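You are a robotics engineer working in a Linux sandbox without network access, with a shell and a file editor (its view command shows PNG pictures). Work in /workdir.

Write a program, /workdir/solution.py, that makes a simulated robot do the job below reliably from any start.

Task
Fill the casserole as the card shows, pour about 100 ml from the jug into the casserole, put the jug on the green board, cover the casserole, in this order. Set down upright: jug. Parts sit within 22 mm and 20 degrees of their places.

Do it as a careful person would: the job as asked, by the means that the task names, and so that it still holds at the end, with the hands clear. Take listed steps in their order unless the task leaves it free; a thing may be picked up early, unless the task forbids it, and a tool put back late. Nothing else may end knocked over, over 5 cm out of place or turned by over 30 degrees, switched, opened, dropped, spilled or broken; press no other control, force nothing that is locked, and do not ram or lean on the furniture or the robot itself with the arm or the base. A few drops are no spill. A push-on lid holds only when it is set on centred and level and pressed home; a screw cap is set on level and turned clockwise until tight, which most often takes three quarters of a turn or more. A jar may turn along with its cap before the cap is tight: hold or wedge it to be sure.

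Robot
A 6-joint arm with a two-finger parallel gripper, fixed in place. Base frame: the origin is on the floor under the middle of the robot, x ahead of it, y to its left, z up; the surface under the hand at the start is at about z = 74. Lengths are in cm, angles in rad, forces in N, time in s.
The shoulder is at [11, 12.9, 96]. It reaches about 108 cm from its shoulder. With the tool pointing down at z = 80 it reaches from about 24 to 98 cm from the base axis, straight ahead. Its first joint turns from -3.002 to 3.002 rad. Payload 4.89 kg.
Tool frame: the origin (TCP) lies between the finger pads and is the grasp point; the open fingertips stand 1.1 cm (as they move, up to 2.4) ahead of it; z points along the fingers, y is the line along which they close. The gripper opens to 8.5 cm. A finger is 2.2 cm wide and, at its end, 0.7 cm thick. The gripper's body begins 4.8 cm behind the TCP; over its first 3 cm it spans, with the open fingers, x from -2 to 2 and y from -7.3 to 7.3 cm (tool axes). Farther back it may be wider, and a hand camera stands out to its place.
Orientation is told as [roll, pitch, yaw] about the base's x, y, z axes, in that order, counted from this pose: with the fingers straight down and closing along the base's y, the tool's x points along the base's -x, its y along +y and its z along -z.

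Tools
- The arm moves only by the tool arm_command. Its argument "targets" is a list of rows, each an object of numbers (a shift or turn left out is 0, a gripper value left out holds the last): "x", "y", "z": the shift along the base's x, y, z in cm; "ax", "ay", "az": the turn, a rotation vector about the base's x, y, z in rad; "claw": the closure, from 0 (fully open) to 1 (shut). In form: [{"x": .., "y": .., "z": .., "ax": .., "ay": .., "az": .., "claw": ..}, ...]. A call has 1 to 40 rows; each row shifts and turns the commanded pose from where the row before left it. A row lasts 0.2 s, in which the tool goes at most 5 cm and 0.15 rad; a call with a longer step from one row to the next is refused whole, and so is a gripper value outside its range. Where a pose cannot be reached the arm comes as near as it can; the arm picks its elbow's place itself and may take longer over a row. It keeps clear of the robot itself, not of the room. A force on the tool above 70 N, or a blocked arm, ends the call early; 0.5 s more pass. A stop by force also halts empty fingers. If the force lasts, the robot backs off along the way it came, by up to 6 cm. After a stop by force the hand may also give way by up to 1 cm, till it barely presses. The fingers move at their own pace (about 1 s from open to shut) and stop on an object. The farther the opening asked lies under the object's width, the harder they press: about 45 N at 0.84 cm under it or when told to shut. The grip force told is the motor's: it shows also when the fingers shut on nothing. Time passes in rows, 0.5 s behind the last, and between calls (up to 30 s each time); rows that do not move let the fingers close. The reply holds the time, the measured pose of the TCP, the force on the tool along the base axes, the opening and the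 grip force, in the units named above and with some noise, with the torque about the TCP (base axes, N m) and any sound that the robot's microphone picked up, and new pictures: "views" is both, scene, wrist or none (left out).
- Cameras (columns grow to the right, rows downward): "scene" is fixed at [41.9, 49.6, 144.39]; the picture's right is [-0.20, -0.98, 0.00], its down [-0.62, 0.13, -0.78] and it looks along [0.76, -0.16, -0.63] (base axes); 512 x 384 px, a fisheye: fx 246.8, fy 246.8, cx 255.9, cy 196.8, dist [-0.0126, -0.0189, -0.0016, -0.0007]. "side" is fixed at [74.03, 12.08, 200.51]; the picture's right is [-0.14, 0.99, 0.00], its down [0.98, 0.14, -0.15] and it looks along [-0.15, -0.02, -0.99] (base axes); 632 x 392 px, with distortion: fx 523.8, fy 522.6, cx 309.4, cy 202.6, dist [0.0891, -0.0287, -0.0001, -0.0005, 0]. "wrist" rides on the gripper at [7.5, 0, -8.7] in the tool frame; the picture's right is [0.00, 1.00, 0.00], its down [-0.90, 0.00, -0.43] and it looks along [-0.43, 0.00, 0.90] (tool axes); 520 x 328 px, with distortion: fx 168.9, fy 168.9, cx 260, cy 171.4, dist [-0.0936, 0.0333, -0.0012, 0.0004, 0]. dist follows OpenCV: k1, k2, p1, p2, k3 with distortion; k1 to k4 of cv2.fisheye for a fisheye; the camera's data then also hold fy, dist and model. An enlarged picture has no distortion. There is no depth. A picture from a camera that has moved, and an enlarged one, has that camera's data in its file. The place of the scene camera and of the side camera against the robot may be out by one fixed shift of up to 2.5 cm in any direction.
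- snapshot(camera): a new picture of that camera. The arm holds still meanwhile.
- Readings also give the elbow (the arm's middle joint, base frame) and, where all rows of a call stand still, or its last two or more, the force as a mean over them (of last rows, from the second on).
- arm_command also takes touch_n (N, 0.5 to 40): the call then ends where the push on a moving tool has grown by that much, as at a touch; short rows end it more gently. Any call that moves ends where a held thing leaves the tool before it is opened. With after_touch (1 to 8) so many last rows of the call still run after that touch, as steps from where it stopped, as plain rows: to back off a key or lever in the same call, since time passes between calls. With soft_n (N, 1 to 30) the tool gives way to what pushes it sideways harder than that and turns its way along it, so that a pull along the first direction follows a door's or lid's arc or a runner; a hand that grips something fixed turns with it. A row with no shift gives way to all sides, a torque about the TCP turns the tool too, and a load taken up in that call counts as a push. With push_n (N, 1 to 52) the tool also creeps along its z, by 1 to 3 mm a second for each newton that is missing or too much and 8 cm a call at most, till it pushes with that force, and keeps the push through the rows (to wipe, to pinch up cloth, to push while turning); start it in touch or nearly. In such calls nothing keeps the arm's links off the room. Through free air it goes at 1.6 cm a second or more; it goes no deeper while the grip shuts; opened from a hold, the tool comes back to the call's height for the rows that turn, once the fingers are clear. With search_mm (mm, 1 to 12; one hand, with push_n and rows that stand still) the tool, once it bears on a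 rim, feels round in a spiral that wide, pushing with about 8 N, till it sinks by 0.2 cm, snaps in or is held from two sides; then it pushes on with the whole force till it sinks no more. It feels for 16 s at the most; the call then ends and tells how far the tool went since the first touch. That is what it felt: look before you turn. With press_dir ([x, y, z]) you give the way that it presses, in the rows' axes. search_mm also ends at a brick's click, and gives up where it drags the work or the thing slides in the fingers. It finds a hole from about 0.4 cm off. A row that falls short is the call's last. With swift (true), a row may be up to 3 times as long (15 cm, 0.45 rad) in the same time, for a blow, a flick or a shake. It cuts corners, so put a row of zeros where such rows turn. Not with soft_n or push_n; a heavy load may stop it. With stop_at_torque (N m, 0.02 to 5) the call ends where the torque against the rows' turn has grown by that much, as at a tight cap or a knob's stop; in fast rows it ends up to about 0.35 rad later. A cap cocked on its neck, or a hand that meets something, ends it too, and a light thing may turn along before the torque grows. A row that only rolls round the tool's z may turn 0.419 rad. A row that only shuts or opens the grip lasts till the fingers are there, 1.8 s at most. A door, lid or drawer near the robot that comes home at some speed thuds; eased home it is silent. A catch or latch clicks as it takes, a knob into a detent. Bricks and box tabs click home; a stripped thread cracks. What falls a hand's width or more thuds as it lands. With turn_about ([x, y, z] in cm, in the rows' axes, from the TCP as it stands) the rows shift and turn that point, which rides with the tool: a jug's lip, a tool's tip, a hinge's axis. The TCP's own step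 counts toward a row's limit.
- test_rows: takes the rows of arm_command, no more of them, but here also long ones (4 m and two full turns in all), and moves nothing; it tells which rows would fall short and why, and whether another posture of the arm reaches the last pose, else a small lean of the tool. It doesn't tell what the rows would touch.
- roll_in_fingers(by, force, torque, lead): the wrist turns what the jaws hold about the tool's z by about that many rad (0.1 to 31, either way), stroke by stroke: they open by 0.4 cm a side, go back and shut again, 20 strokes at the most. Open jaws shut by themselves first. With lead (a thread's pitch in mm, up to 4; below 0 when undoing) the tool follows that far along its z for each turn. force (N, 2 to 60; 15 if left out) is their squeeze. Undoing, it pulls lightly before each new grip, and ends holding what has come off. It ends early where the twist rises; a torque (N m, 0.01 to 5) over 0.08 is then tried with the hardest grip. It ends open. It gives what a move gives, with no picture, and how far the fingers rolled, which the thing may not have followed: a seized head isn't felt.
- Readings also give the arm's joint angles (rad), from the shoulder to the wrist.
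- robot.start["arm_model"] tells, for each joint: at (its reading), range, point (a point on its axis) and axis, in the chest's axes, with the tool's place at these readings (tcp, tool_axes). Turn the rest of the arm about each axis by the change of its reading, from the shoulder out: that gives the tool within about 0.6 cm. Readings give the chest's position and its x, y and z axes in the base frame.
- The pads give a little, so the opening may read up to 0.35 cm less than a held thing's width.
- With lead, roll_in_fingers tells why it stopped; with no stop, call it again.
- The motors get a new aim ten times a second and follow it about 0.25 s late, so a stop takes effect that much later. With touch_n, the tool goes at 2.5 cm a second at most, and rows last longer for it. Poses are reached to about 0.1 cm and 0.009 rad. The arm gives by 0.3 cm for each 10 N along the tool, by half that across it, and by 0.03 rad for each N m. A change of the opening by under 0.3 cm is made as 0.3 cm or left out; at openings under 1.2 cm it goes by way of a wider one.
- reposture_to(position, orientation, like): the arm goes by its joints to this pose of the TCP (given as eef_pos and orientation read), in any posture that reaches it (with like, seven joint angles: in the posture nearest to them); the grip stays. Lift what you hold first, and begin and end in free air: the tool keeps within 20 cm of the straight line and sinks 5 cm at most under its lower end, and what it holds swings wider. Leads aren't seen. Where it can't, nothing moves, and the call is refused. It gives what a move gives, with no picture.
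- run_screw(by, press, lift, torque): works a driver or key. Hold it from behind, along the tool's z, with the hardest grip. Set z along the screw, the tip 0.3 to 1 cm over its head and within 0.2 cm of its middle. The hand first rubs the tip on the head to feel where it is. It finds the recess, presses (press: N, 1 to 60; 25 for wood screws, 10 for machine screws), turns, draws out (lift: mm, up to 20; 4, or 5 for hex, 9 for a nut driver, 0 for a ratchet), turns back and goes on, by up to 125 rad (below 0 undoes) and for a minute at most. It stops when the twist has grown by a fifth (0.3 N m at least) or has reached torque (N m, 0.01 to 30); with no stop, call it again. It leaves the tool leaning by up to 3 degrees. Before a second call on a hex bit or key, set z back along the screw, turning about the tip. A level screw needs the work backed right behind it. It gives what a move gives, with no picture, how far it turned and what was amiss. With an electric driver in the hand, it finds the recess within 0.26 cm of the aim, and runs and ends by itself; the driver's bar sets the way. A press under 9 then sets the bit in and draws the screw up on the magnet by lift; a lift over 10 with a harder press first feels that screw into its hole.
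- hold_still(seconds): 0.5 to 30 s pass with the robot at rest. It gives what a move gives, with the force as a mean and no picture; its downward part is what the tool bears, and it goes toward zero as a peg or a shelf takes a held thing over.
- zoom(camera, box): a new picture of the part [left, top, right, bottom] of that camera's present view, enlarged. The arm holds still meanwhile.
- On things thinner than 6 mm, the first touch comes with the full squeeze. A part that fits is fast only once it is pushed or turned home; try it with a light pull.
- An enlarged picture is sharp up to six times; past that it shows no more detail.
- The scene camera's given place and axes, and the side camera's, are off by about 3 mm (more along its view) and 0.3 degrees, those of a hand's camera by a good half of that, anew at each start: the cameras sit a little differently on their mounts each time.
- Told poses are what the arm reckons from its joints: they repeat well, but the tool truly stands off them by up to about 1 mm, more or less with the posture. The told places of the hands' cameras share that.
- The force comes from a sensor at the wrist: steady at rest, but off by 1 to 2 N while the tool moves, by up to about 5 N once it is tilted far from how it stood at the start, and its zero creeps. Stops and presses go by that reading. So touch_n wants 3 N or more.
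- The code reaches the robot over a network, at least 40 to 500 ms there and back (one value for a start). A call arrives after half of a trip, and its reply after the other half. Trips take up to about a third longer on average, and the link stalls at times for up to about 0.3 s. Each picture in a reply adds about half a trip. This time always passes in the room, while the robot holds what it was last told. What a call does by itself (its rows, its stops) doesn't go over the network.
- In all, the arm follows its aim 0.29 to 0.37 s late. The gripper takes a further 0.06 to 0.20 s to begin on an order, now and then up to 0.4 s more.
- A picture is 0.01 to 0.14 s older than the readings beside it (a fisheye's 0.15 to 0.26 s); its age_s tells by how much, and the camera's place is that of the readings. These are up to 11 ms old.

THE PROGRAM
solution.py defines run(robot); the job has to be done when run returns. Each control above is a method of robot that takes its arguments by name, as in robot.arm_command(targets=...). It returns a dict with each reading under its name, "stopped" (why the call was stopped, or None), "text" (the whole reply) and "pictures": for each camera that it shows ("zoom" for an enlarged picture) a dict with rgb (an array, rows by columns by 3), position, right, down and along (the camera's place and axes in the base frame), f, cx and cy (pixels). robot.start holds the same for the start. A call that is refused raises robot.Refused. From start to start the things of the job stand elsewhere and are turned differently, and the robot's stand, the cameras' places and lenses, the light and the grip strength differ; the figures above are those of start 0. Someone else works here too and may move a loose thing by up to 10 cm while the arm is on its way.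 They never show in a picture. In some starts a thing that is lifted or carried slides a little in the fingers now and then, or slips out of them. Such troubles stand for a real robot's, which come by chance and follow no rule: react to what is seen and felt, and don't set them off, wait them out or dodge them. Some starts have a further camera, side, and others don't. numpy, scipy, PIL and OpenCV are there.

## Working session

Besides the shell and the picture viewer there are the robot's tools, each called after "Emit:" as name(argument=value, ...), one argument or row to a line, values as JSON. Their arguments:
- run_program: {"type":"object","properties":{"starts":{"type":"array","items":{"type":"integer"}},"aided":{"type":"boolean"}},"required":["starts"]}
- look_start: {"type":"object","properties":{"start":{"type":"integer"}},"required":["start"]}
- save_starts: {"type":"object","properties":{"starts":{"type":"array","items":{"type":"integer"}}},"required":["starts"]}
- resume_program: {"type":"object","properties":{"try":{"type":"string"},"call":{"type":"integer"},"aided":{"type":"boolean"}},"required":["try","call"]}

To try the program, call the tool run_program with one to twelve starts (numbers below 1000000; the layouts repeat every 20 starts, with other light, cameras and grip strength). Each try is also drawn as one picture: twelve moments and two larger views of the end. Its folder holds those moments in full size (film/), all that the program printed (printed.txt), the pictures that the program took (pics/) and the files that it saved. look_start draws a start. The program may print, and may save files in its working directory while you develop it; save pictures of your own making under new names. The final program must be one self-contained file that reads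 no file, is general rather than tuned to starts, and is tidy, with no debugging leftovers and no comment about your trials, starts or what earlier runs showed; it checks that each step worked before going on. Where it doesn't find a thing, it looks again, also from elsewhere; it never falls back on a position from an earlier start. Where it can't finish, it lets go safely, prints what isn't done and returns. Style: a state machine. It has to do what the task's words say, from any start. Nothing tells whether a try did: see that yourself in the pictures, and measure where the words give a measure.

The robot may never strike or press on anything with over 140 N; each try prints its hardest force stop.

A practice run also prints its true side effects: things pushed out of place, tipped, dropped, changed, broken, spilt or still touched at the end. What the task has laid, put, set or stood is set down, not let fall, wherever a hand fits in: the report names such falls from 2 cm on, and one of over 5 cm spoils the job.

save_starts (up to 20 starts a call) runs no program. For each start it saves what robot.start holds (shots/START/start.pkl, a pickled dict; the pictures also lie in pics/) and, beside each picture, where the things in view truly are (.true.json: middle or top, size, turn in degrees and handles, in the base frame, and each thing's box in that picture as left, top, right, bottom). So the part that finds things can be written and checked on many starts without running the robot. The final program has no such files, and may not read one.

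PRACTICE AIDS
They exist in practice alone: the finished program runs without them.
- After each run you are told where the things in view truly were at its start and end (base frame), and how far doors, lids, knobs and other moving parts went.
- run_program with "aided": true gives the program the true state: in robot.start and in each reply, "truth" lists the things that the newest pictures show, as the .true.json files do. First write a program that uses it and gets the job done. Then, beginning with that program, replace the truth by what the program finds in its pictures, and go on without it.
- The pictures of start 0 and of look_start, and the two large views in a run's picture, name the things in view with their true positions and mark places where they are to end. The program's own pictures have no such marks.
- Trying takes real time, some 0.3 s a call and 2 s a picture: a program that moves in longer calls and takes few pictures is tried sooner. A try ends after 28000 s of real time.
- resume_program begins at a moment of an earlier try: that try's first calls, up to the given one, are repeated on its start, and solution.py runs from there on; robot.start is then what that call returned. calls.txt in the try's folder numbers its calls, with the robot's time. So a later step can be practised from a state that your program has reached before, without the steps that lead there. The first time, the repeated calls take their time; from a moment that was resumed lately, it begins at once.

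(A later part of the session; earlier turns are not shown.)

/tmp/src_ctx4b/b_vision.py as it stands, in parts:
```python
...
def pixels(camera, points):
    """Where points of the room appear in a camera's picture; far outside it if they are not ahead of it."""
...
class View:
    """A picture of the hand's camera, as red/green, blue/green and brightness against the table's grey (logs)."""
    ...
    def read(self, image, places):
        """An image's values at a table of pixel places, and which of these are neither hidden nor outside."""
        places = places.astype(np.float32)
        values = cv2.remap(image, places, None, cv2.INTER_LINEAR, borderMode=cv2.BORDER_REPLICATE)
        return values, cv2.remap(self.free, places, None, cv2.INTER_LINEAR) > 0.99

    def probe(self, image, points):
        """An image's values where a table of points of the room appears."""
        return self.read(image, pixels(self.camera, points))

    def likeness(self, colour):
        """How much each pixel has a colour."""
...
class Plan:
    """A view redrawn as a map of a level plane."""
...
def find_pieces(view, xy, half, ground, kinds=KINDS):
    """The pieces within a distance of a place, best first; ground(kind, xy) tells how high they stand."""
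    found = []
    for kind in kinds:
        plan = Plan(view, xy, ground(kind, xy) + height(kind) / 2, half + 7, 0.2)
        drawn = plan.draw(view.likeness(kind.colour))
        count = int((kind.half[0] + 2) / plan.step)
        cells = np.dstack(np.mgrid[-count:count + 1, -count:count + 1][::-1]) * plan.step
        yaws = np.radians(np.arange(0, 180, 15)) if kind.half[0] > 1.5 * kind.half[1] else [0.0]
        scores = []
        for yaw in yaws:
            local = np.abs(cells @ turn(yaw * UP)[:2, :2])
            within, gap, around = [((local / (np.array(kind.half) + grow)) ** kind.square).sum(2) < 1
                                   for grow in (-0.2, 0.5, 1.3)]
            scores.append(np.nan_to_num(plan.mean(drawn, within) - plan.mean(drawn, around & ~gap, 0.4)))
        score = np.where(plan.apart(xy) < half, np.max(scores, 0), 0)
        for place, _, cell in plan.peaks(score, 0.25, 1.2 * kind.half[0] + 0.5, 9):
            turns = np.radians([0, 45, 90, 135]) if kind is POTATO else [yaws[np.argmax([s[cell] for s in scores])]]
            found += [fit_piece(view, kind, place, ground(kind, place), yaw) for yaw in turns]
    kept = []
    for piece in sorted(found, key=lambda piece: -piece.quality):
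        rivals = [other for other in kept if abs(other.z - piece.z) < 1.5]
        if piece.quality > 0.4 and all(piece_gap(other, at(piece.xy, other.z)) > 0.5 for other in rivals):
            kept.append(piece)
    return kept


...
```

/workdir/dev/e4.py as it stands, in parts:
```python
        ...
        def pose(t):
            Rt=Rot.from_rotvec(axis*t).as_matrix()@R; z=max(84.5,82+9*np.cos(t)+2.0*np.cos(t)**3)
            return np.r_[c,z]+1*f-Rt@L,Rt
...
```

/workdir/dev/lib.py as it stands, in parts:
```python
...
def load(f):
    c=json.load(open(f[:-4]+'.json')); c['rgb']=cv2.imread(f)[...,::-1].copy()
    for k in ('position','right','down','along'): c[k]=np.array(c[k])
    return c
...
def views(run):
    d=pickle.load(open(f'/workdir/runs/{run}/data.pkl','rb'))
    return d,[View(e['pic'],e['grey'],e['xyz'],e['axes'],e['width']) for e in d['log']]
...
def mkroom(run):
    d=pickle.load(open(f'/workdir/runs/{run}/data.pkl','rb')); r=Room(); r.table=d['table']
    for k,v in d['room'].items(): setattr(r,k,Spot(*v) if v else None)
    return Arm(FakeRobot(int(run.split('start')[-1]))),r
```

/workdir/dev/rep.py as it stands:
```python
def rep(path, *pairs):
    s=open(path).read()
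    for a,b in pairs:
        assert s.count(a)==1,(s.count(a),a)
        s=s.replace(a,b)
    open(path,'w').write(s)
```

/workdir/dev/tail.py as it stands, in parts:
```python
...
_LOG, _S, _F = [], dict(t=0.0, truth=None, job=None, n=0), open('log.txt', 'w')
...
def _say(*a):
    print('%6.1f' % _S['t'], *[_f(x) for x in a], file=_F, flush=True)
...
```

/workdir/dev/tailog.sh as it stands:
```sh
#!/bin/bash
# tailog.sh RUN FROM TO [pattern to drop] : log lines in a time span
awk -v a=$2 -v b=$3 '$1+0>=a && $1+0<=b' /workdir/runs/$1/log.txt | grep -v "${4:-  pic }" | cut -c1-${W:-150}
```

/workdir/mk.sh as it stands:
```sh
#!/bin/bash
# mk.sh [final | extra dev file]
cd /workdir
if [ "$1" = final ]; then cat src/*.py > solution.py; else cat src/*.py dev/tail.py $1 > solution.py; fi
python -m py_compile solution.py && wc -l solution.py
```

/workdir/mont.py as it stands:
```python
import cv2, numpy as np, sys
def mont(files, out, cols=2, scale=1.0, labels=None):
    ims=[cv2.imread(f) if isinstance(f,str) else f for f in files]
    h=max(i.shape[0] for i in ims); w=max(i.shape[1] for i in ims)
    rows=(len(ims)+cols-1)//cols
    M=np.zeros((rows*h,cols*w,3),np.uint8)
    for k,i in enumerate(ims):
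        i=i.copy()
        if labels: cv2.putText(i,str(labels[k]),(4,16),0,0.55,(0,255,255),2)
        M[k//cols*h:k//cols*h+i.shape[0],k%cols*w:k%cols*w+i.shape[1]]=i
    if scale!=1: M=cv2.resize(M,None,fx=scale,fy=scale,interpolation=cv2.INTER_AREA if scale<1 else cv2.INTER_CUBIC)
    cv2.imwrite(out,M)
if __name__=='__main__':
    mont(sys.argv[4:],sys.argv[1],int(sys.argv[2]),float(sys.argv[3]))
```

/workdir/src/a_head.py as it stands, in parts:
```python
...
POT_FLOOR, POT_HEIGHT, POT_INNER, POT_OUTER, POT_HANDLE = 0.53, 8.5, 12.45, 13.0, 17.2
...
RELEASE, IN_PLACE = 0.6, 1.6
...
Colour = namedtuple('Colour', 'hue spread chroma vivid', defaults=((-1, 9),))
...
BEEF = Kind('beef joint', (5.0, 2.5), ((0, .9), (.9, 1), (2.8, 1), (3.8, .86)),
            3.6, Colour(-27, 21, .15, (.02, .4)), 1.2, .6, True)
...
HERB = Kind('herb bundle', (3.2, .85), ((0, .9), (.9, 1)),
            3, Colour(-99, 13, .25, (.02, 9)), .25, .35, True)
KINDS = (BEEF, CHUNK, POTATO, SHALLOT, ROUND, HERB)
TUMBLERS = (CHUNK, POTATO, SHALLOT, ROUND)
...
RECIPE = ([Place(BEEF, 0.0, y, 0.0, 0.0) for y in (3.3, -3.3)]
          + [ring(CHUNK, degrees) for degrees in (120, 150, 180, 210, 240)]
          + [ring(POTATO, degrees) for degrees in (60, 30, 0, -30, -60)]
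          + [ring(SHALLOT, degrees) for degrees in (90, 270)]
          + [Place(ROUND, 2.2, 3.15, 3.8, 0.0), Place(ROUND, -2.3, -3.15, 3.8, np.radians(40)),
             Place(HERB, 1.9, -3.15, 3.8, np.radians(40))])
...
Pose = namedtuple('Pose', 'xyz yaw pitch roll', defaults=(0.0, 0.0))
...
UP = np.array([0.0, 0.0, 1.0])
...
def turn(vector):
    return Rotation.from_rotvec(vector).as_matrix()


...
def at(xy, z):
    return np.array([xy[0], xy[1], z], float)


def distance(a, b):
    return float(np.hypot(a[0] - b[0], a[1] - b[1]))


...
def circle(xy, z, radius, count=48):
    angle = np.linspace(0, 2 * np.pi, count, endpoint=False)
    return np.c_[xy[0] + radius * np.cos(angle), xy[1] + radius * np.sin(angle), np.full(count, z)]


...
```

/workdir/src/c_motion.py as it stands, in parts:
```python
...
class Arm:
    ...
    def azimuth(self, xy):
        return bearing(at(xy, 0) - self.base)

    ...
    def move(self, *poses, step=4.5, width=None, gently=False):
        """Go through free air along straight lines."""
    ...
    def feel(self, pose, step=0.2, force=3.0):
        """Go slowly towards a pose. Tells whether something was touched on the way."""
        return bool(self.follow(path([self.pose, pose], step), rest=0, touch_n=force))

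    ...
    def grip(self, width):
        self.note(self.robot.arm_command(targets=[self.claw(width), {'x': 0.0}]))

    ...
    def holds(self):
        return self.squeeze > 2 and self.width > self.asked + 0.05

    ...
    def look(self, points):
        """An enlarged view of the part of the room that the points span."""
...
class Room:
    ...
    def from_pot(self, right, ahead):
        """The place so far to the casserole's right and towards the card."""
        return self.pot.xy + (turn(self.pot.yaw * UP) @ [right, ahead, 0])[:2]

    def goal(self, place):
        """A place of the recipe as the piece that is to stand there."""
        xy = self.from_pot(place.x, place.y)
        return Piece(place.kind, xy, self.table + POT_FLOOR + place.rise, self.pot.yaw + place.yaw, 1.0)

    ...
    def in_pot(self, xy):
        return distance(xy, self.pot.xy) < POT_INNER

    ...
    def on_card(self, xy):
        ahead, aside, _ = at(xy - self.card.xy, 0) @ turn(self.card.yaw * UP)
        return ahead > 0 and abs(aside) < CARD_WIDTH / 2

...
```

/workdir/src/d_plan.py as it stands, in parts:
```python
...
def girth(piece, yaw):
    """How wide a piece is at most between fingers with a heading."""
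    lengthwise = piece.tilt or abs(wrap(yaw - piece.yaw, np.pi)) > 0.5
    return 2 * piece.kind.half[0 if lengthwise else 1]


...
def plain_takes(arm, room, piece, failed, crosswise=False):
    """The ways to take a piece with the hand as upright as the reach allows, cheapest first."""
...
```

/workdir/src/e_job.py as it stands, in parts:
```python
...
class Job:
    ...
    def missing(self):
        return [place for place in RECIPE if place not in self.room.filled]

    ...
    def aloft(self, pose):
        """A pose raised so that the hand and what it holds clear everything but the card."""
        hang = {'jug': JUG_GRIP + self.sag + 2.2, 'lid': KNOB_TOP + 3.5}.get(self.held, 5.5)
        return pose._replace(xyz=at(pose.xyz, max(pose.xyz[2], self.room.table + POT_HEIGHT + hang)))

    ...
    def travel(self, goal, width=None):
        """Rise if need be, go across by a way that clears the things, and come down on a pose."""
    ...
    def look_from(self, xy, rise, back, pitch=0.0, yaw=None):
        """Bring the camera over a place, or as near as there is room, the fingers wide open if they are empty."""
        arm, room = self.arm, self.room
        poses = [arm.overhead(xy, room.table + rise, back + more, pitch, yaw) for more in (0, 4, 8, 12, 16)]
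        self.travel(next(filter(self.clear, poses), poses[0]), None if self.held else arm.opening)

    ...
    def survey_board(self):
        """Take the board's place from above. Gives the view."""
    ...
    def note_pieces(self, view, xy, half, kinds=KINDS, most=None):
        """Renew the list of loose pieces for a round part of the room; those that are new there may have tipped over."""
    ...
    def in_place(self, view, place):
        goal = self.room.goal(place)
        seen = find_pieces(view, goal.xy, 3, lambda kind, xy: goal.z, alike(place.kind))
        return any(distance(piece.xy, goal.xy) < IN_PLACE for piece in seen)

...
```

```bash
cd /workdir && W=190 dev/tailog.sh 039_start67 1245 1335 'STATE decide' | head -80
```

```text
1247.8   # [ 61.29 -25.3   88.04] y-69 p-0 r0 w3.49/3.50 0.0N [0.4 0.4 0.5] 
1247.8    pic 133 sight_piece
1247.8      find_pieces -> [herb bundle[ 61.33 -25.11] z74.83 y109 q0.73]
1249.7   # [ 61.39 -25.07  88.05] y-71 p0 r0 w3.49/3.50 0.1N [0.2 0.4 0.3] 
1254.9   # [ 61.4  -25.06  77.47] y-71 p-0 r0 w3.49/3.50 0.1N [0.6 0.  0.5] 
1254.9    pic 134 sight_piece
1254.9      find_pieces -> [herb bundle[ 61.36 -25.16] z74.83 y109 q0.80]
1258.0   # [ 61.41 -25.06  77.49] y-71 p0 r-0 w1.76/1.35 12.3N [ 0.6 -0.2  0.6] 
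1260.0   # [ 61.39 -25.05  87.99] y-71 p0 r-0 w1.76/1.35 12.1N [1.  0.2 0.2] 
1260.0 STATE place_piece
1262.0   # [64.48 -2.28 88.01] y-57 p-0 r-0 w1.31/1.35 0.1N [0.1 0.1 0. ] stopped in row 6: the held thing left the tool; the commanded pose is now the measured one [heard, thud]
1262.0 DISTURBED the arm was stopped (stopped in row 6: the held thing left the tool; the commanded pose is now the measured one)
1262.0 STATE recover
1263.6   # [64.48 -2.29 88.  ] y-57 p-0 r-0 w2.11/2.11 0.0N [0.2 0.1 0.5] 
1264.9   # [64.48 -2.29 88.  ] y-57 p-0 r-0 w2.11/2.11 0.0N [ 0.3 -0.4  0.4] 
1264.9 STATE count_pieces
1267.8   # [ 61.1  -28.99 106.89] y-28 p-3 r-0 w8.51/8.51 0.0N [0.3 0.3 0. ] 
1267.8    pic 135 survey_board
1267.8      find_board -> [ 63.68 -30.36] z74.83 y112 q0.94
1267.8      find_pieces -> []
1272.8   # [ 65.61  -2.3  106.84] y-2 p-3 r0 w8.51/8.51 0.0N [ 0.5 -0.4  0.2] 
1272.8    pic 136 count_pieces
1272.8      find_pieces -> []
1276.6   # [69.67 15.12 95.18] y53 p-9 r-0 w8.51/8.51 0.0N [ 0.8 -0.2  0.9] 
1276.6    pic 137 look_into_casserole
1276.6      track_pot -> [69.62 15.04] z74.03 y-88 q0.99
1276.6      find_pieces -> [carrot chunk[77.2  19.98] z74.56 y0 q0.68]
1276.6      find_pieces -> [carrot chunk[73.81 22.89] z74.56 y0 q0.70]
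1276.6      find_pieces -> [carrot round[69.51 24.62] z74.56 y0 q0.61]
1276.6      find_pieces -> [carrot round[64.82 23.11] z74.56 y0 q0.67]
1276.6      find_pieces -> [carrot chunk[61.44 19.51] z74.56 y0 q0.80]
1276.6      find_pieces -> [potato half[77.68 10.93] z74.56 y-27 q0.87]
1276.6      find_pieces -> [potato half[74.6   7.73] z74.56 y129 q0.95]
1276.6      find_pieces -> [potato half[70.09  5.89] z74.56 y92 q0.92]
1276.6      find_pieces -> [potato half[65.63  7.06] z74.56 y77 q0.92]
1276.6      find_pieces -> [potato half[62.05 10.08] z74.56 y23 q0.90]
1276.6      find_pieces -> [shallot[78.55 15.53] z74.56 y0 q0.79]
1276.6      find_pieces -> [shallot[60.71 14.64] z74.56 y0 q0.86]
1276.6      find_pieces -> [carrot round[72.84 12.96] z78.36 y0 q0.89]
1276.6      find_pieces -> [carrot round[66.24 17.24] z78.36 y0 q0.77]
1283.3   # [69.75 14.96 95.21] y-27 p-8 r0 w8.51/8.51 0.0N [ 0.7 -0.1  0.1] 
1283.3    pic 138 look_into_casserole
1283.3      track_pot -> [69.62 15.04] z74.03 y-88 q0.99
1286.2   # [74.63 16.24 95.16] y13 p-8 r-0 w8.51/8.51 0.1N [0.1 0.1 0.2] 
1286.2    pic 139 look_into_casserole
1286.2      track_pot -> [69.65 14.97] z74.03 y-88 q0.99
1286.2      find_pieces -> []
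1286.2 STATE choose_piece
1286.2 STATE search_piece
1290.2   # [ 64.07 -31.39  96.87] y-68 p-3 r-0 w8.51/8.51 0.1N [0.4 0.1 0.2] 
1290.2    pic 140 search_piece
1290.2      find_pieces -> []
1290.2 STATE choose_piece
1290.2 STATE search_piece
1295.7   # [69.63 15.19 95.07] y54 p-8 r0 w8.51/8.51 0.1N [0.6 0.3 0. ] 
1295.7    pic 141 look_into_casserole
1295.7      track_pot -> [69.68 15.  ] z74.03 y-88 q1.00
1295.7      find_pieces -> [carrot chunk[77.2  19.98] z74.56 y0 q0.68]
1295.7      find_pieces -> [carrot chunk[73.81 22.81] z74.56 y0 q0.70]
1295.7      find_pieces -> [carrot chunk[69.38 24.13] z74.56 y0 q0.63]
1295.7      find_pieces -> [carrot round[64.86 23.11] z74.56 y0 q0.66]
1295.7      find_pieces -> [carrot round[61.33 19.74] z74.56 y0 q0.78]
1295.7      find_pieces -> [potato half[77.68 10.9 ] z74.56 y-26 q0.88]
1295.7      find_pieces -> [potato half[74.6   7.73] z74.56 y122 q0.95]
1295.7      find_pieces -> [potato half[70.1   5.89] z74.56 y91 q0.93]
1295.7      find_pieces -> [potato half[65.66  7.06] z74.56 y78 q0.92]
1295.7      find_pieces -> [potato half[62.06 10.05] z74.56 y29 q0.90]
1295.7      find_pieces -> [shallot[78.58 15.49] z74.56 y0 q0.80]
1295.7      find_pieces -> [shallot[60.73 14.6 ] z74.56 y0 q0.87]
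1295.7      find_pieces -> [carrot round[72.9  12.95] z78.36 y0 q0.91]
1295.7      find_pieces -> [carrot round[66.26 17.24] z78.36 y0 q0.78]
1302.6   # [69.78 14.99 95.18] y-27 p-8 r0 w8.51/8.51 0.1N [0.6 0.2 0.5] 
1302.6    pic 142 look_into_casserole
1302.6      track_pot -> [69.59 14.97] z74.03 y-88 q0.99
1305.5   # [74.65 16.15 95.15] y13 p-9 r0 w8.51/8.51 0.0N [0.3 0.  0. ] 
1305.5    pic 143 look_into_casserole
1305.5      track_pot -> [69.62 14.94] z74.03 y-88 q0.99
1305.5      find_pieces -> []
1305.5 STATE choose_piece
1305.5 STATE search_piece
```

View /workdir/runs/039_start67/film.png

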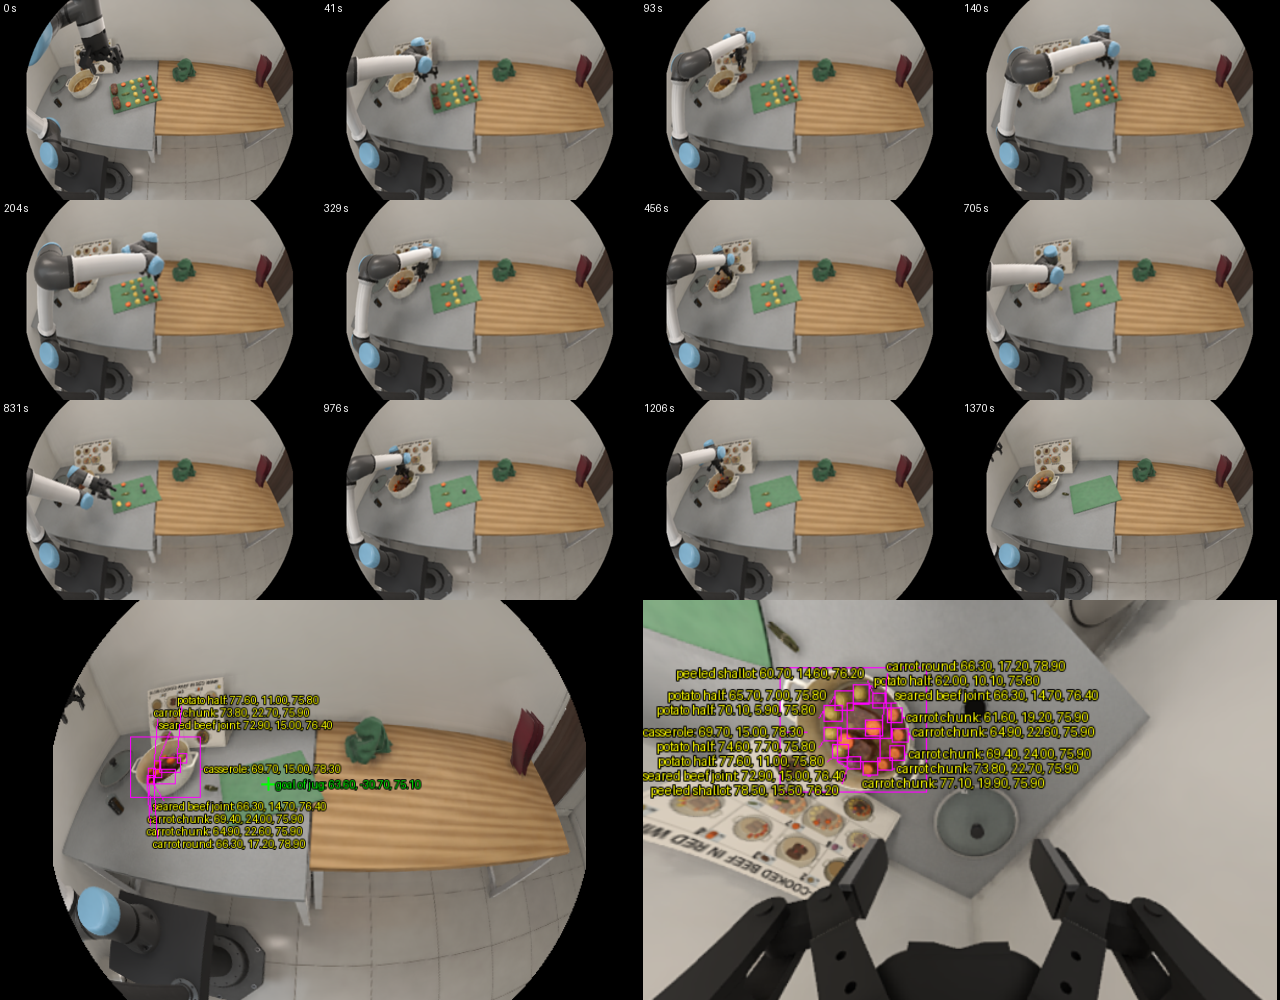

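```bash
cd /workdir && python - <<'E'
exec(open('dev/lib.py').read())
d,V=views('039_start67'); L=d['log']
ims=[];labs=[]
def crop(v,xy,z,half=6):
    u=pixels(v.camera,at(xy,z)); im=v.camera['rgb'][...,::-1]
    r=np.linalg.norm(pixels(v.camera,at(xy,z)+half*v.camera['right'])-u)
    M=np.float32([[100/r,0,100-u[0]*100/r],[0,100/r,100-u[1]*100/r]])
    return [cv2.warpAffine(x,M,(200,200),flags=cv2.INTER_CUBIC) for x in (im,cv2.cvtColor(np.uint8(v.likeness(HERB.colour)*255),cv2.COLOR_GRAY2BGR))]
for i,xy in ((128,(61.4,-25.1)),(133,(61.4,-25.1)),(135,(62.5,-10)),(136,(62.5,-10)),(144,(62.5,-10)),(145,(62.5,-10))):
    ims+=crop(V[i],xy,75); labs+=['%d %s'%(i,L[i]['by']),'']
mont(ims,'v/a.png',6,1,labels=labs)
E
```

```text
(no output)
```

View /workdir/v/a.png

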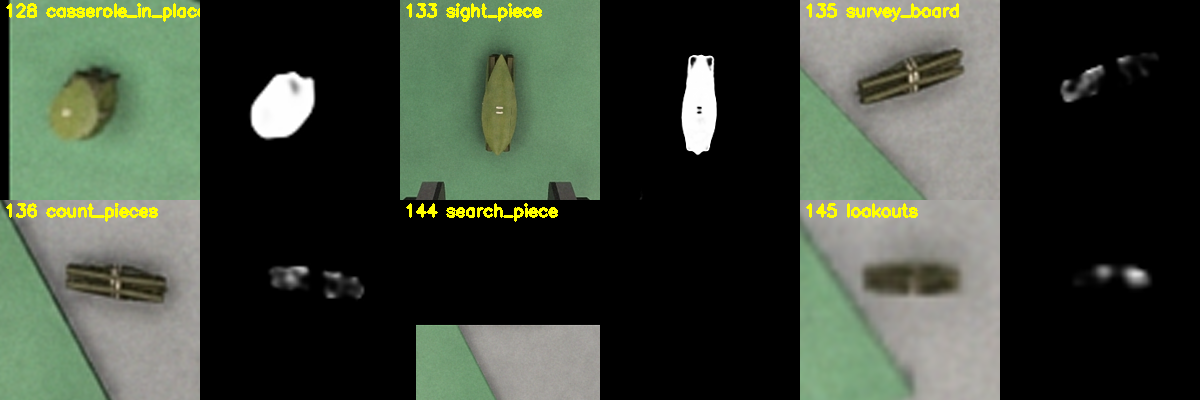

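```bash
cd /workdir && cat dev/x_drop.py; cat > dev/x_herb.py <<'E'
import random as _rnd
def DEV(job):
    arm, room = job.arm, job.room
    rng = _rnd.Random(int(abs(arm.pose.xyz[0]) * 1000))
    def play():
        job.note_pieces(job.survey_board(), room.board.xy, 26)
        herb = next(p for p in room.loose if p.kind is HERB)
        for n in range(5):
            m = plain_takes(arm, room, herb, [])[0]
            job.travel(job.aloft(m.take), m.gape); arm.feel(m.take, step=0.5); arm.grip(1.35)
            if not arm.holds(): _say('MISSED'); break
            arm.move(job.aloft(m.take))
            xy = room.from_pot(rng.uniform(-4, 12), rng.uniform(-22, -20))
            side = rng.choice([-1, 1])
            p = Pose(at(xy, room.table + 9), arm.azimuth(xy) + rng.uniform(-0.3, 0.3), -1.25 if n % 2 == 0 else -0.9)
            job.travel(p); arm.grip(4); arm.move(job.aloft(p))
            job.look_from(xy, 42, 6, -0.05); v = arm.look(circle(xy, room.table + 2, 24))
            job.look_from(xy, 24, 0); v = arm.look(circle(xy, room.table + 2, 9))
            _say('DROPPED', n, xy)
            stems = HERB._replace(colour=Colour(-88, 25, .18, (-1, 9)))
            seen = find_pieces(v, xy, 9, room.ground, [stems])
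            if not seen: break
            herb = seen[0]._replace(kind=HERB)
    job.count_pieces = play
E
./mk.sh dev/x_herb.py
python - <<'E'
exec(open('dev/lib.py').read())
d,V=views('039_start67'); L=d['log']
def stats(v,p):
    loc=np.array([(x,y,0) for x in np.linspace(-2.6,2.6,27) for y in np.linspace(-.5,.5,7)])@turn(p.yaw*UP).T+at(p.xy,p.z+.9)
    c,s=v.probe(cv2.GaussianBlur(v.colour,(0,0),.8),loc[None]); c=c[0]
    h=np.degrees(np.arctan2(c[:,1],c[:,0])); ch=np.hypot(c[:,0],c[:,1])
    q=lambda a:np.percentile(a,[10,50,90])
    return 'hue',q(h),'chroma',q(ch),'shade',q(c[:,2]),'vivid',q(ch*np.exp(c[:,2]))
stems = HERB._replace(colour=Colour(-88, 25, .18, (-1, 9)))
for i,xy,z in ((133,(61.4,-25.1),74.83),(135,(62.5,-10),74.03),(136,(62.5,-10),74.03),(145,(62.5,-10),74.03)):
    for p in find_pieces(V[i],np.array(xy),4,lambda k,xy:z,[stems]): print(i,p.xy,round(p.quality,2),*stats(V[i],p))
E
```

```text
import random as _rnd
def DEV(job):
    arm, room = job.arm, job.room
    rng = _rnd.Random(int(abs(arm.pose.xyz[0]) * 1000) + SEED)
    follow = arm.follow; n = [0]
    def f(poses, width=None, rest=1, **o):
        if isinstance(job.held, Kind) and not o and n[0] < MOST and len(poses) > 2 and rng.random() < RATE.get(job.held.name, 0.2) and poses[-1].xyz[2] > 87 and not job.move.put:
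            k = rng.randint(max(2, len(poses) // 2), len(poses)) if _S['state'] == 'take_piece' else rng.randint(1, len(poses) if OVERPOT else max(1, len(poses) // 2))
            n[0] += 1
            w = arm.asked
            follow(poses[:k - 1] or poses[:1], None, 0)
            follow(poses[k - 1:k] * 2, w + 1.6, 1); arm.grip(w)
            _say('FORCED DROP', job.held, arm.pose); print('drop', job.held.name, arm.pose.xyz.round(0))
            return 'forced'
        return follow(poses, width, rest, **o)
    arm.follow = f
    job.take_jug = lambda: None
SEED, MOST, OVERPOT = 0, 6, False
RATE = {'beef joint': 0.15, 'carrot chunk': 0.15, 'potato half': 0.25, 'shallot': 0.4, 'carrot round': 0.3, 'herb bundle': 0.4}
2018 solution.py
133 [ 61.36 -25.18] 0.77 hue [-99.18 -96.23 -93.59] chroma [0.47 0.52 0.58] shade [-0.48 -0.37 -0.3 ] vivid [0.28 0.36 0.4 ]
135 [61.53 -9.08] 0.92 hue [-85.98 -82.38 -77.47] chroma [0.25 0.33 0.39] shade [-1.05 -0.81 -0.52] vivid [0.13 0.15 0.16]
136 [61.53 -8.98] 0.88 hue [-85.95 -83.62 -77.82] chroma [0.24 0.3  0.37] shade [-1.01 -0.83 -0.57] vivid [0.11 0.13 0.15]
145 [61.39 -9.08] 0.67 hue [-87.22 -82.95 -80.58] chroma [0.14 0.24 0.29] shade [-0.84 -0.72 -0.48] vivid [0.09 0.12 0.13]
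```

Emit:
run_program(
  starts=[60,63,66,71,73,78],
  aided=true,
)

```text
start 60: the program ran to its end; ended at 56 s after 28 calls; force stops 1, the hardest at 84 N; side effects: none; picture: runs/040_start60/film.png
truly, at the start (base frame, cm): casserole middle [69.1, 12.6, 78.3], turned -93.0 degrees; seared beef joint middle [66.6, -20.4, 76.7], turned 19.0 degrees; seared beef joint middle [79.1, -16.9, 76.7], turned 13.0 degrees; carrot chunk middle [70.8, -46.9, 76.2], turned 73.0 degrees; carrot chunk middle [76.9, -45.2, 76.2], turned 19.0 degrees; carrot chunk middle [83.1, -43.5, 76.2], turned 159.0 degrees; carrot chunk middle [89.2, -41.8, 76.2], turned 68.0 degrees; carrot chunk middle [69.1, -40.9, 76.2], turned 61.0 degrees; potato half middle [67.4, -34.8, 76.0], turned 107.0 degrees; potato half middle [73.5, -33.1, 76.0], turned -163.0 degrees; potato half middle [79.7, -31.4, 76.0], turned 131.0 degrees; potato half middle [85.9, -29.6, 76.0], turned 52.0 degrees; potato half middle [87.6, -35.7, 76.0], turned 122.0 degrees; peeled shallot middle [75.2, -39.1, 76.4], turned 22.0 degrees; peeled shallot middle [81.4, -37.4, 76.4], turned 103.0 degrees; carrot round middle [65.6, -28.3, 75.4], turned 129.0 degrees
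truly, at the end (base frame, cm): casserole middle [70.2, 12.8, 78.3], turned -91.0 degrees; seared beef joint middle [66.6, -20.4, 76.7], turned 19.0 degrees; seared beef joint middle [79.1, -16.9, 76.7], turned 13.0 degrees; carrot chunk middle [70.8, -46.9, 76.2], turned 73.0 degrees; carrot chunk middle [76.9, -45.2, 76.2], turned 19.0 degrees; carrot chunk middle [83.1, -43.5, 76.2], turned 159.0 degrees; carrot chunk middle [89.2, -41.8, 76.2], turned 68.0 degrees; carrot chunk middle [69.1, -40.9, 76.2], turned 61.0 degrees; potato half middle [67.4, -34.8, 76.0], turned 107.0 degrees; potato half middle [73.5, -33.1, 76.0], turned -163.0 degrees; potato half middle [79.7, -31.4, 76.0], turned 131.0 degrees; potato half middle [85.9, -29.6, 76.0], turned 52.0 degrees; potato half middle [87.6, -35.7, 76.0], turned 122.0 degrees; peeled shallot middle [75.2, -39.1, 76.4], turned 22.0 degrees; peeled shallot middle [81.4, -37.4, 76.4], turned 103.0 degrees; carrot round middle [65.6, -28.3, 75.4], turned 129.0 degrees
49 again: the arm was stopped (stopped in row 17: the force on the tool passed its limit at 84 N (the readings are from after the stop); the commanded pose is now the measured one)
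Traceback (most recent call last):
  File "solution.py", line 1984, in run
    state = state()
  File "solution.py", line 2001, in play
    herb = next(p for p in room.loose if p.kind is HERB)
StopIteration

start 63: the program ran to its end; ended at 55 s after 28 calls; force stops 1, the hardest at 78 N; side effects: none; picture: runs/040_start63/film.png
truly, at the start (base frame, cm): casserole middle [68.6, 18.2, 78.3], turned -92.0 degrees; seared beef joint middle [40.9, -22.4, 76.7], turned 82.0 degrees; seared beef joint middle [43.3, -9.6, 76.7], turned 77.0 degrees; carrot chunk middle [66.6, -30.4, 76.2], turned 136.0 degrees; carrot chunk middle [67.8, -24.1, 76.2], turned 83.0 degrees; carrot chunk middle [68.9, -17.8, 76.2], turned -137.0 degrees; carrot chunk middle [70.1, -11.5, 76.2], turned 132.0 degrees; carrot chunk middle [60.4, -29.2, 76.2], turned 125.0 degrees; potato half middle [54.2, -28.0, 76.0], turned 171.0 degrees; potato half middle [55.4, -21.7, 76.0], turned -99.0 degrees; potato half middle [56.6, -15.4, 76.0], turned -165.0 degrees; potato half middle [57.7, -9.2, 76.0], turned 115.0 degrees; potato half middle [63.9, -10.3, 76.0], turned -174.0 degrees; peeled shallot middle [61.6, -22.9, 76.4], turned 86.0 degrees; peeled shallot middle [62.8, -16.6, 76.4], turned 167.0 degrees; carrot round middle [47.6, -26.8, 75.4], turned -167.0 degrees
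truly, at the end (base frame, cm): casserole middle [69.8, 18.3, 78.3], turned -95.0 degrees; seared beef joint middle [40.9, -22.4, 76.7], turned 82.0 degrees; seared beef joint middle [43.3, -9.6, 76.7], turned 77.0 degrees; carrot chunk middle [66.6, -30.4, 76.2], turned 136.0 degrees; carrot chunk middle [67.8, -24.1, 76.2], turned 83.0 degrees; carrot chunk middle [68.9, -17.8, 76.2], turned -137.0 degrees; carrot chunk middle [70.1, -11.5, 76.2], turned 132.0 degrees; carrot chunk middle [60.4, -29.2, 76.2], turned 125.0 degrees; potato half middle [54.2, -28.0, 76.0], turned 171.0 degrees; potato half middle [55.4, -21.7, 76.0], turned -99.0 degrees; potato half middle [56.6, -15.4, 76.0], turned -165.0 degrees; potato half middle [57.7, -9.2, 76.0], turned 115.0 degrees; potato half middle [63.9, -10.3, 76.0], turned -174.0 degrees; peeled shallot middle [61.6, -22.9, 76.4], turned 86.0 degrees; peeled shallot middle [62.8, -16.6, 76.4], turned 167.0 degrees; carrot round middle [47.6, -26.8, 75.4], turned -167.0 degrees
48 again: the arm was stopped (stopped in row 14: the force on the tool passed its limit at 78 N (the readings are from after the stop); the commanded pose is now the measured one)
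Traceback (most recent call last):
  File "solution.py", line 1984, in run
    state = state()
  File "solution.py", line 2001, in play
    herb = next(p for p in room.loose if p.kind is HERB)
StopIteration

start 66: the program ran to its end; ended at 58 s after 28 calls; force stops 1, the hardest at 72 N; side effects: none; picture: runs/040_start66/film.png
truly, at the start (base frame, cm): casserole middle [70.2, 15.4, 78.3], turned -89.0 degrees; seared beef joint middle [60.2, -38.6, 76.7], turned 175.0 degrees; seared beef joint middle [47.4, -36.9, 76.7], turned 170.0 degrees; carrot chunk middle [66.9, -12.6, 76.2], turned -131.0 degrees; carrot chunk middle [60.6, -11.7, 76.2], turned 176.0 degrees; carrot chunk middle [54.2, -10.9, 76.2], turned -45.0 degrees; carrot chunk middle [47.9, -10.0, 76.2], turned -135.0 degrees; carrot chunk middle [66.1, -18.9, 76.2], turned -142.0 degrees; potato half middle [65.2, -25.1, 76.0], turned -97.0 degrees; potato half middle [58.9, -24.2, 76.0], turned -6.0 degrees; potato half middle [52.5, -23.4, 76.0], turned -72.0 degrees; potato half middle [46.2, -22.5, 76.0], turned -152.0 degrees; potato half middle [47.1, -16.3, 76.0], turned -81.0 degrees; peeled shallot middle [59.7, -18.0, 76.4], turned 179.0 degrees; peeled shallot middle [53.4, -17.1, 76.4], turned -101.0 degrees; carrot round middle [64.3, -31.7, 75.4], turned -74.0 degrees
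truly, at the end (base frame, cm): casserole middle [71.5, 15.8, 78.3], turned -88.0 degrees; seared beef joint middle [60.2, -38.6, 76.7], turned 175.0 degrees; seared beef joint middle [47.4, -36.9, 76.7], turned 170.0 degrees; carrot chunk middle [66.9, -12.6, 76.2], turned -131.0 degrees; carrot chunk middle [60.6, -11.7, 76.2], turned 176.0 degrees; carrot chunk middle [54.2, -10.9, 76.2], turned -45.0 degrees; carrot chunk middle [47.9, -10.0, 76.2], turned -135.0 degrees; carrot chunk middle [66.1, -18.9, 76.2], turned -142.0 degrees; potato half middle [65.2, -25.1, 76.0], turned -97.0 degrees; potato half middle [58.9, -24.2, 76.0], turned -6.0 degrees; potato half middle [52.5, -23.4, 76.0], turned -72.0 degrees; potato half middle [46.2, -22.5, 76.0], turned -152.0 degrees; potato half middle [47.1, -16.3, 76.0], turned -81.0 degrees; peeled shallot middle [59.7, -18.0, 76.4], turned 179.0 degrees; peeled shallot middle [53.4, -17.1, 76.4], turned -101.0 degrees; carrot round middle [64.3, -31.7, 75.4], turned -74.0 degrees
51 again: the arm was stopped (stopped in row 21: the force on the tool passed its limit at 72 N (the readings are from after the stop); the commanded pose is now the measured one)
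Traceback (most recent call last):
  File "solution.py", line 1984, in run
    state = state()
  File "solution.py", line 2001, in play
    herb = next(p for p in room.loose if p.kind is HERB)
StopIteration

start 71: the program ran to its end; ended at 63 s after 28 calls; force stops 1, the hardest at 74 N; side effects: none; picture: runs/040_start71/film.png
truly, at the start (base frame, cm): casserole middle [64.0, 19.6, 78.3], turned -93.0 degrees; seared beef joint middle [35.7, -20.4, 76.7], turned 91.0 degrees; seared beef joint middle [36.1, -7.5, 76.7], turned 86.0 degrees; carrot chunk middle [62.2, -24.5, 76.2], turned 145.0 degrees; carrot chunk middle [62.5, -18.1, 76.2], turned 91.0 degrees; carrot chunk middle [62.7, -11.7, 76.2], turned -129.0 degrees; carrot chunk middle [62.9, -5.3, 76.2], turned 141.0 degrees; carrot chunk middle [55.9, -24.3, 76.2], turned 133.0 degrees; potato half middle [49.6, -24.0, 76.0], turned 179.0 degrees; potato half middle [49.9, -17.6, 76.0], turned -90.0 degrees; potato half middle [50.1, -11.3, 76.0], turned -156.0 degrees; potato half middle [50.3, -4.9, 76.0], turned 124.0 degrees; potato half middle [56.6, -5.1, 76.0], turned -165.0 degrees; peeled shallot middle [56.2, -17.9, 76.4], turned 95.0 degrees; peeled shallot middle [56.4, -11.5, 76.4], turned 175.0 degrees; carrot round middle [42.9, -23.8, 75.4], turned -159.0 degrees
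truly, at the end (base frame, cm): casserole middle [64.7, 19.6, 78.3], turned -95.0 degrees; seared beef joint middle [35.7, -20.4, 76.7], turned 91.0 degrees; seared beef joint middle [36.1, -7.5, 76.7], turned 86.0 degrees; carrot chunk middle [62.2, -24.5, 76.2], turned 145.0 degrees; carrot chunk middle [62.5, -18.1, 76.2], turned 91.0 degrees; carrot chunk middle [62.7, -11.7, 76.2], turned -129.0 degrees; carrot chunk middle [62.9, -5.3, 76.2], turned 141.0 degrees; carrot chunk middle [55.9, -24.3, 76.2], turned 133.0 degrees; potato half middle [49.6, -24.0, 76.0], turned 179.0 degrees; potato half middle [49.9, -17.6, 76.0], turned -90.0 degrees; potato half middle [50.1, -11.3, 76.0], turned -156.0 degrees; potato half middle [50.3, -4.9, 76.0], turned 124.0 degrees; potato half middle [56.6, -5.1, 76.0], turned -165.0 degrees; peeled shallot middle [56.2, -17.9, 76.4], turned 95.0 degrees; peeled shallot middle [56.4, -11.5, 76.4], turned 175.0 degrees; carrot round middle [42.9, -23.8, 75.4], turned -159.0 degrees
55 again: the arm was stopped (stopped in row 13: the force on the tool passed its limit at 74 N (the readings are from after the stop); the commanded pose is now the measured one)
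Traceback (most recent call last):
  File "solution.py", line 1984, in run
    state = state()
  File "solution.py", line 2001, in play
    herb = next(p for p in room.loose if p.kind is HERB)
StopIteration

start 73: the program ran to its end; ended at 81 s after 41 calls; force stops 0; side effects: none; picture: runs/040_start73/film.png
truly, at the start (base frame, cm): casserole middle [69.2, 18.7, 78.3], turned -89.0 degrees; seared beef joint middle [65.3, -16.1, 76.7], turned -104.0 degrees; seared beef joint middle [61.5, -28.5, 76.7], turned -109.0 degrees; carrot chunk middle [40.7, -5.2, 76.2], turned -50.0 degrees; carrot chunk middle [38.9, -11.3, 76.2], turned -104.0 degrees; carrot chunk middle [37.0, -17.5, 76.2], turned 36.0 degrees; carrot chunk middle [35.1, -23.6, 76.2], turned -54.0 degrees; carrot chunk middle [46.8, -7.1, 76.2], turned -62.0 degrees; potato half middle [52.8, -8.9, 76.0], turned -16.0 degrees; potato half middle [50.9, -15.1, 76.0], turned 74.0 degrees; potato half middle [49.0, -21.2, 76.0], turned 9.0 degrees; potato half middle [47.1, -27.3, 76.0], turned -71.0 degrees; potato half middle [41.1, -25.4, 76.0], turned -1.0 degrees; peeled shallot middle [44.9, -13.2, 76.4], turned -101.0 degrees; peeled shallot middle [43.0, -19.3, 76.4], turned -20.0 degrees; carrot round middle [59.2, -10.9, 75.4], turned 6.0 degrees
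truly, at the end (base frame, cm): casserole middle [69.2, 18.7, 78.3], turned -89.0 degrees; seared beef joint middle [65.3, -16.1, 76.7], turned -104.0 degrees; seared beef joint middle [61.5, -28.5, 76.7], turned -109.0 degrees; carrot chunk middle [40.7, -5.2, 76.2], turned -50.0 degrees; carrot chunk middle [38.9, -11.3, 76.2], turned -104.0 degrees; carrot chunk middle [37.0, -17.5, 76.2], turned 36.0 degrees; carrot chunk middle [35.1, -23.6, 76.2], turned -54.0 degrees; carrot chunk middle [46.8, -7.1, 76.2], turned -62.0 degrees; potato half middle [52.8, -8.9, 76.0], turned -16.0 degrees; potato half middle [50.9, -15.1, 76.0], turned 74.0 degrees; potato half middle [49.0, -21.2, 76.0], turned 9.0 degrees; potato half middle [47.1, -27.3, 76.0], turned -71.0 degrees; potato half middle [41.1, -25.4, 76.0], turned -1.0 degrees; peeled shallot middle [44.9, -13.2, 76.4], turned -101.0 degrees; peeled shallot middle [43.0, -19.3, 76.4], turned -20.0 degrees; carrot round middle [59.2, -10.9, 75.4], turned 6.0 degrees

start 78: the program ran to its end; ended at 82 s after 33 calls; force stops 0; side effects: none; picture: runs/040_start78/film.png
truly, at the start (base frame, cm): casserole middle [60.8, -44.2, 78.3], turned -133.0 degrees; seared beef joint middle [13.4, -68.8, 76.7], turned 72.0 degrees; seared beef joint middle [18.1, -56.7, 76.7], turned 67.0 degrees; carrot chunk middle [37.2, -81.4, 76.2], turned 126.0 degrees; carrot chunk middle [39.5, -75.4, 76.2], turned 72.0 degrees; carrot chunk middle [41.8, -69.4, 76.2], turned -148.0 degrees; carrot chunk middle [44.1, -63.5, 76.2], turned 122.0 degrees; carrot chunk middle [31.3, -79.1, 76.2], turned 114.0 degrees; potato half middle [25.4, -76.8, 76.0], turned 160.0 degrees; potato half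 middle [27.7, -70.8, 76.0], turned -110.0 degrees; potato half middle [30.1, -64.9, 76.0], turned -175.0 degrees; potato half middle [32.4, -58.9, 76.0], turned 105.0 degrees; potato half middle [38.2, -61.2, 76.0], turned 175.0 degrees; peeled shallot middle [33.6, -73.1, 76.4], turned 75.0 degrees; peeled shallot middle [35.9, -67.2, 76.4], turned 156.0 degrees; carrot round middle [19.2, -74.4, 75.4], turned -178.0 degrees
truly, at the end (base frame, cm): casserole middle [60.8, -44.2, 78.3], turned -133.0 degrees; seared beef joint middle [13.4, -68.8, 76.7], turned 72.0 degrees; seared beef joint middle [18.1, -56.7, 76.7], turned 67.0 degrees; carrot chunk middle [37.2, -81.4, 76.2], turned 126.0 degrees; carrot chunk middle [39.5, -75.4, 76.2], turned 72.0 degrees; carrot chunk middle [41.8, -69.4, 76.2], turned -148.0 degrees; carrot chunk middle [44.1, -63.5, 76.2], turned 122.0 degrees; carrot chunk middle [31.3, -79.1, 76.2], turned 114.0 degrees; potato half middle [25.4, -76.8, 76.0], turned 160.0 degrees; potato half middle [27.7, -70.8, 76.0], turned -110.0 degrees; potato half middle [30.1, -64.9, 76.0], turned -175.0 degrees; potato half middle [32.4, -58.9, 76.0], turned 105.0 degrees; potato half middle [38.2, -61.2, 76.0], turned 175.0 degrees; peeled shallot middle [33.6, -73.1, 76.4], turned 75.0 degrees; peeled shallot middle [35.9, -67.2, 76.4], turned 156.0 degrees; carrot round middle [19.2, -74.4, 75.4], turned -178.0 degrees
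```

```bash
cd /workdir && cat > dev/t40.py <<'E'
exec(open('dev/lib.py').read())
def stats(v,p):
    loc=np.array([(x,y,0) for x in np.linspace(-2.2,2.2,27) for y in np.linspace(-.4,.4,7)])@turn(p.yaw*UP).T+at(p.xy,p.z+.9)
    c,s=v.probe(cv2.GaussianBlur(v.colour,(0,0),.8),loc[None]); c=c[0]
    h=np.degrees(np.arctan2(c[:,1],c[:,0])); ch=np.hypot(c[:,0],c[:,1])
    return np.median([h,ch,c[:,2],ch*np.exp(c[:,2])],1)
import os
for run in sorted(glob.glob('runs/032*')+glob.glob('runs/028*')+glob.glob('runs/040*')):
    d=pickle.load(open(run+'/data.pkl','rb')); L=d['log']; out=[]
    b=d['room']['board']
    if not b: continue
    e=next(e for e in L if e['by']=='survey_board'); v=View(e['pic'],e['grey'],e['xyz'],e['axes'],e['width'])
    for p in find_pieces(v,b[0],20,lambda k,xy:b[1],[HERB])[:1]: out+=[stats(v,p)]
    es=[e for e in L if e['by']=='check_piece']
    if len(es)>16:
        e=es[-1]; v=View(e['pic'],e['grey'],e['xyz'],e['axes'],e['width'])
        for p in find_pieces(v,d['room']['pot'][0],8,lambda k,xy:78.3,[HERB])[:1]: out+=[stats(v,p)]
    if run.startswith('runs/040') and len(L)>9:
        for e in L[-4:]:
            v=View(e['pic'],e['grey'],e['xyz'],e['axes'],e['width'])
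            if e['by']=='play': out+=[stats(v,p) for p in find_pieces(v,e['xyz'][:2],15,lambda k,xy:74,[HERB._replace(colour=Colour(-88, 25, .18, (-1, .45)))])[:1]]
    print(run[5:],*out)
E
python dev/t40.py
```

```text
028_start50 [-95.24   0.47  -0.38   0.32] [-95.03   0.5   -0.47   0.3 ]
028_start52 [-95.99   0.5   -0.24   0.38] [-95.98   0.5   -0.74   0.23]
028_start55 [-96.38   0.48  -0.29   0.35] [-96.16   0.44  -0.61   0.24]
028_start57 [-96.47   0.52  -0.14   0.43]
032_start64 [-96.93   0.54  -0.38   0.35] [-96.4    0.45  -0.47   0.28]
032_start65 [-95.66   0.45  -0.19   0.36] [-95.3    0.46  -0.49   0.28]
032_start69 [-96.83   0.46  -0.2    0.37] [-95.88   0.44  -0.4    0.29]
032_start72 [-96.53   0.47  -0.27   0.35] [-96.15   0.45  -0.54   0.26]
032_start73 [-96.63   0.5   -0.47   0.31] [-96.45   0.47  -0.68   0.24]
032_start74 [-95.46   0.47  -0.37   0.31] [-94.84   0.47  -0.46   0.29]
032_start76 [-96.71   0.47  -0.28   0.35]
032_start77 [-96.1    0.46  -0.35   0.31] [-96.21   0.44  -0.6    0.24]
032_start78 [-96.87   0.48  -0.27   0.36] [-96.67   0.39  -0.4    0.26]
032_start79 [-95.47   0.49  -0.18   0.39] [-95.12   0.43  -0.4    0.29]
040_start60 [-94.79   0.48  -0.22   0.37]
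040_start63 [-96.04   0.52  -0.28   0.38]
040_start66 [-95.52   0.49  -0.45   0.3 ]
040_start71 [-95.28   0.53  -0.33   0.37]
040_start73 [-96.38   0.49  -0.45   0.3 ] [-96.63   0.47  -0.51   0.28] [-97.13   0.49  -0.63   0.26] [-84.53   0.35  -1.1    0.11]
040_start78 [-96.93   0.49  -0.28   0.36] [-95.29   0.42  -0.41   0.28] [-95.23   0.49  -0.43   0.32]
```

```bash
cd /workdir && python - <<'E'
exec(open('dev/rep.py').read())
rep('src/a_head.py',
('''KINDS = (BEEF,''','''UPTURNED_HERB = HERB._replace(colour=Colour(-82, 10, .17, (0, .27)))
KINDS = (BEEF,'''))
rep('src/b_vision.py',
('''    for kind in kinds:
        plan = Plan(view, xy, ground''','''    for kind in [*kinds] + [UPTURNED_HERB] * (HERB in kinds):
        plan = Plan(view, xy, ground'''),
('''            kept.append(piece)
''','''            kept.append(piece._replace(kind=HERB, tilt=np.pi) if piece.kind is UPTURNED_HERB else piece)
'''))
rep('src/d_plan.py',
('''    lengthwise = piece.tilt or abs(''','''    lengthwise = piece.tilt and piece.kind in TUMBLERS or abs('''))
rep('src/e_job.py',
('''        return any(distance(piece.xy, goal.xy) < IN_PLACE for piece in seen)''','''        return any(distance(piece.xy, goal.xy) < IN_PLACE and not piece.tilt for piece in seen)'''))
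E
cat > dev/t41.py <<'E'
exec(open('dev/lib.py').read())
n=0
for run in sorted(glob.glob('runs/032*')+glob.glob('runs/039_start67')+glob.glob('runs/040_start73')):
    d=pickle.load(open(run+'/data.pkl','rb')); L=d['log']; arm,room=mkroom(run[5:]); room.filled=list(RECIPE[:2])
    pick=[i for i,e in enumerate(L) if e['by'] in('survey_board','count_pieces','lookouts','search_piece','play')]+[i for i,e in enumerate(L) if e['by']=='look_into_casserole'][-3:]+[i for i,e in enumerate(L) if e['by']=='check_piece'][-6::2]
    for i in pick:
        e=L[i]; v=View(e['pic'],e['grey'],e['xyz'],e['axes'],e['width']); n+=1
        xy,half=(room.pot.xy,POT_INNER) if e['by'] in('look_into_casserole','check_piece') else (e['xyz'][:2],26)
        for p in find_pieces(v,xy,half,room.ground,[HERB]):
            if p.tilt: print(run[5:],i,e['by'],p.xy,round(p.quality,2),'pot',room.in_pot(p.xy),'card',room.on_card(p.xy))
print(n)
E
time python dev/t41.py
```

```text
039_start67 135 survey_board [61.53 -9.12] 0.9 pot False card False
039_start67 136 count_pieces [61.51 -8.95] 0.84 pot False card False
039_start67 145 lookouts [61.4 -9.1] 0.66 pot False card False
039_start67 149 search_piece [61.59 -9.18] 0.92 pot False card False
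039_start67 153 search_piece [61.63 -9.03] 0.83 pot False card False
039_start67 154 lookouts [61.35 -9.15] 0.64 pot False card False
040_start73 11 play [38.44 10.29] 0.84 pot False card False
159
real	2m23.044s
user	2m37.098s
sys	0m0.831s
```

```bash
cd /workdir && cat > dev/x_herb.py <<'E'
def DEV(job):
    arm, room = job.arm, job.room
    n = [0]; choose = job.choose_piece
    def choose_piece():
        herbs = [p for p in room.loose if p.kind is HERB]
        if job.missing()[0].kind is HERB and herbs:
            print('%.0f herb' % _S['t'], 'stems' if herbs[0].tilt else 'leaf', end='; ')
            if not herbs[0].tilt and n[0] < 3:
                n[0] += 1
                room.loose = [p._replace(tilt=np.pi) if p.kind is HERB else p for p in room.loose]
        return choose()
    job.choose_piece = choose_piece
    job.take_jug = lambda: None
E
./mk.sh dev/x_herb.py
```

```text
2008 solution.py
```

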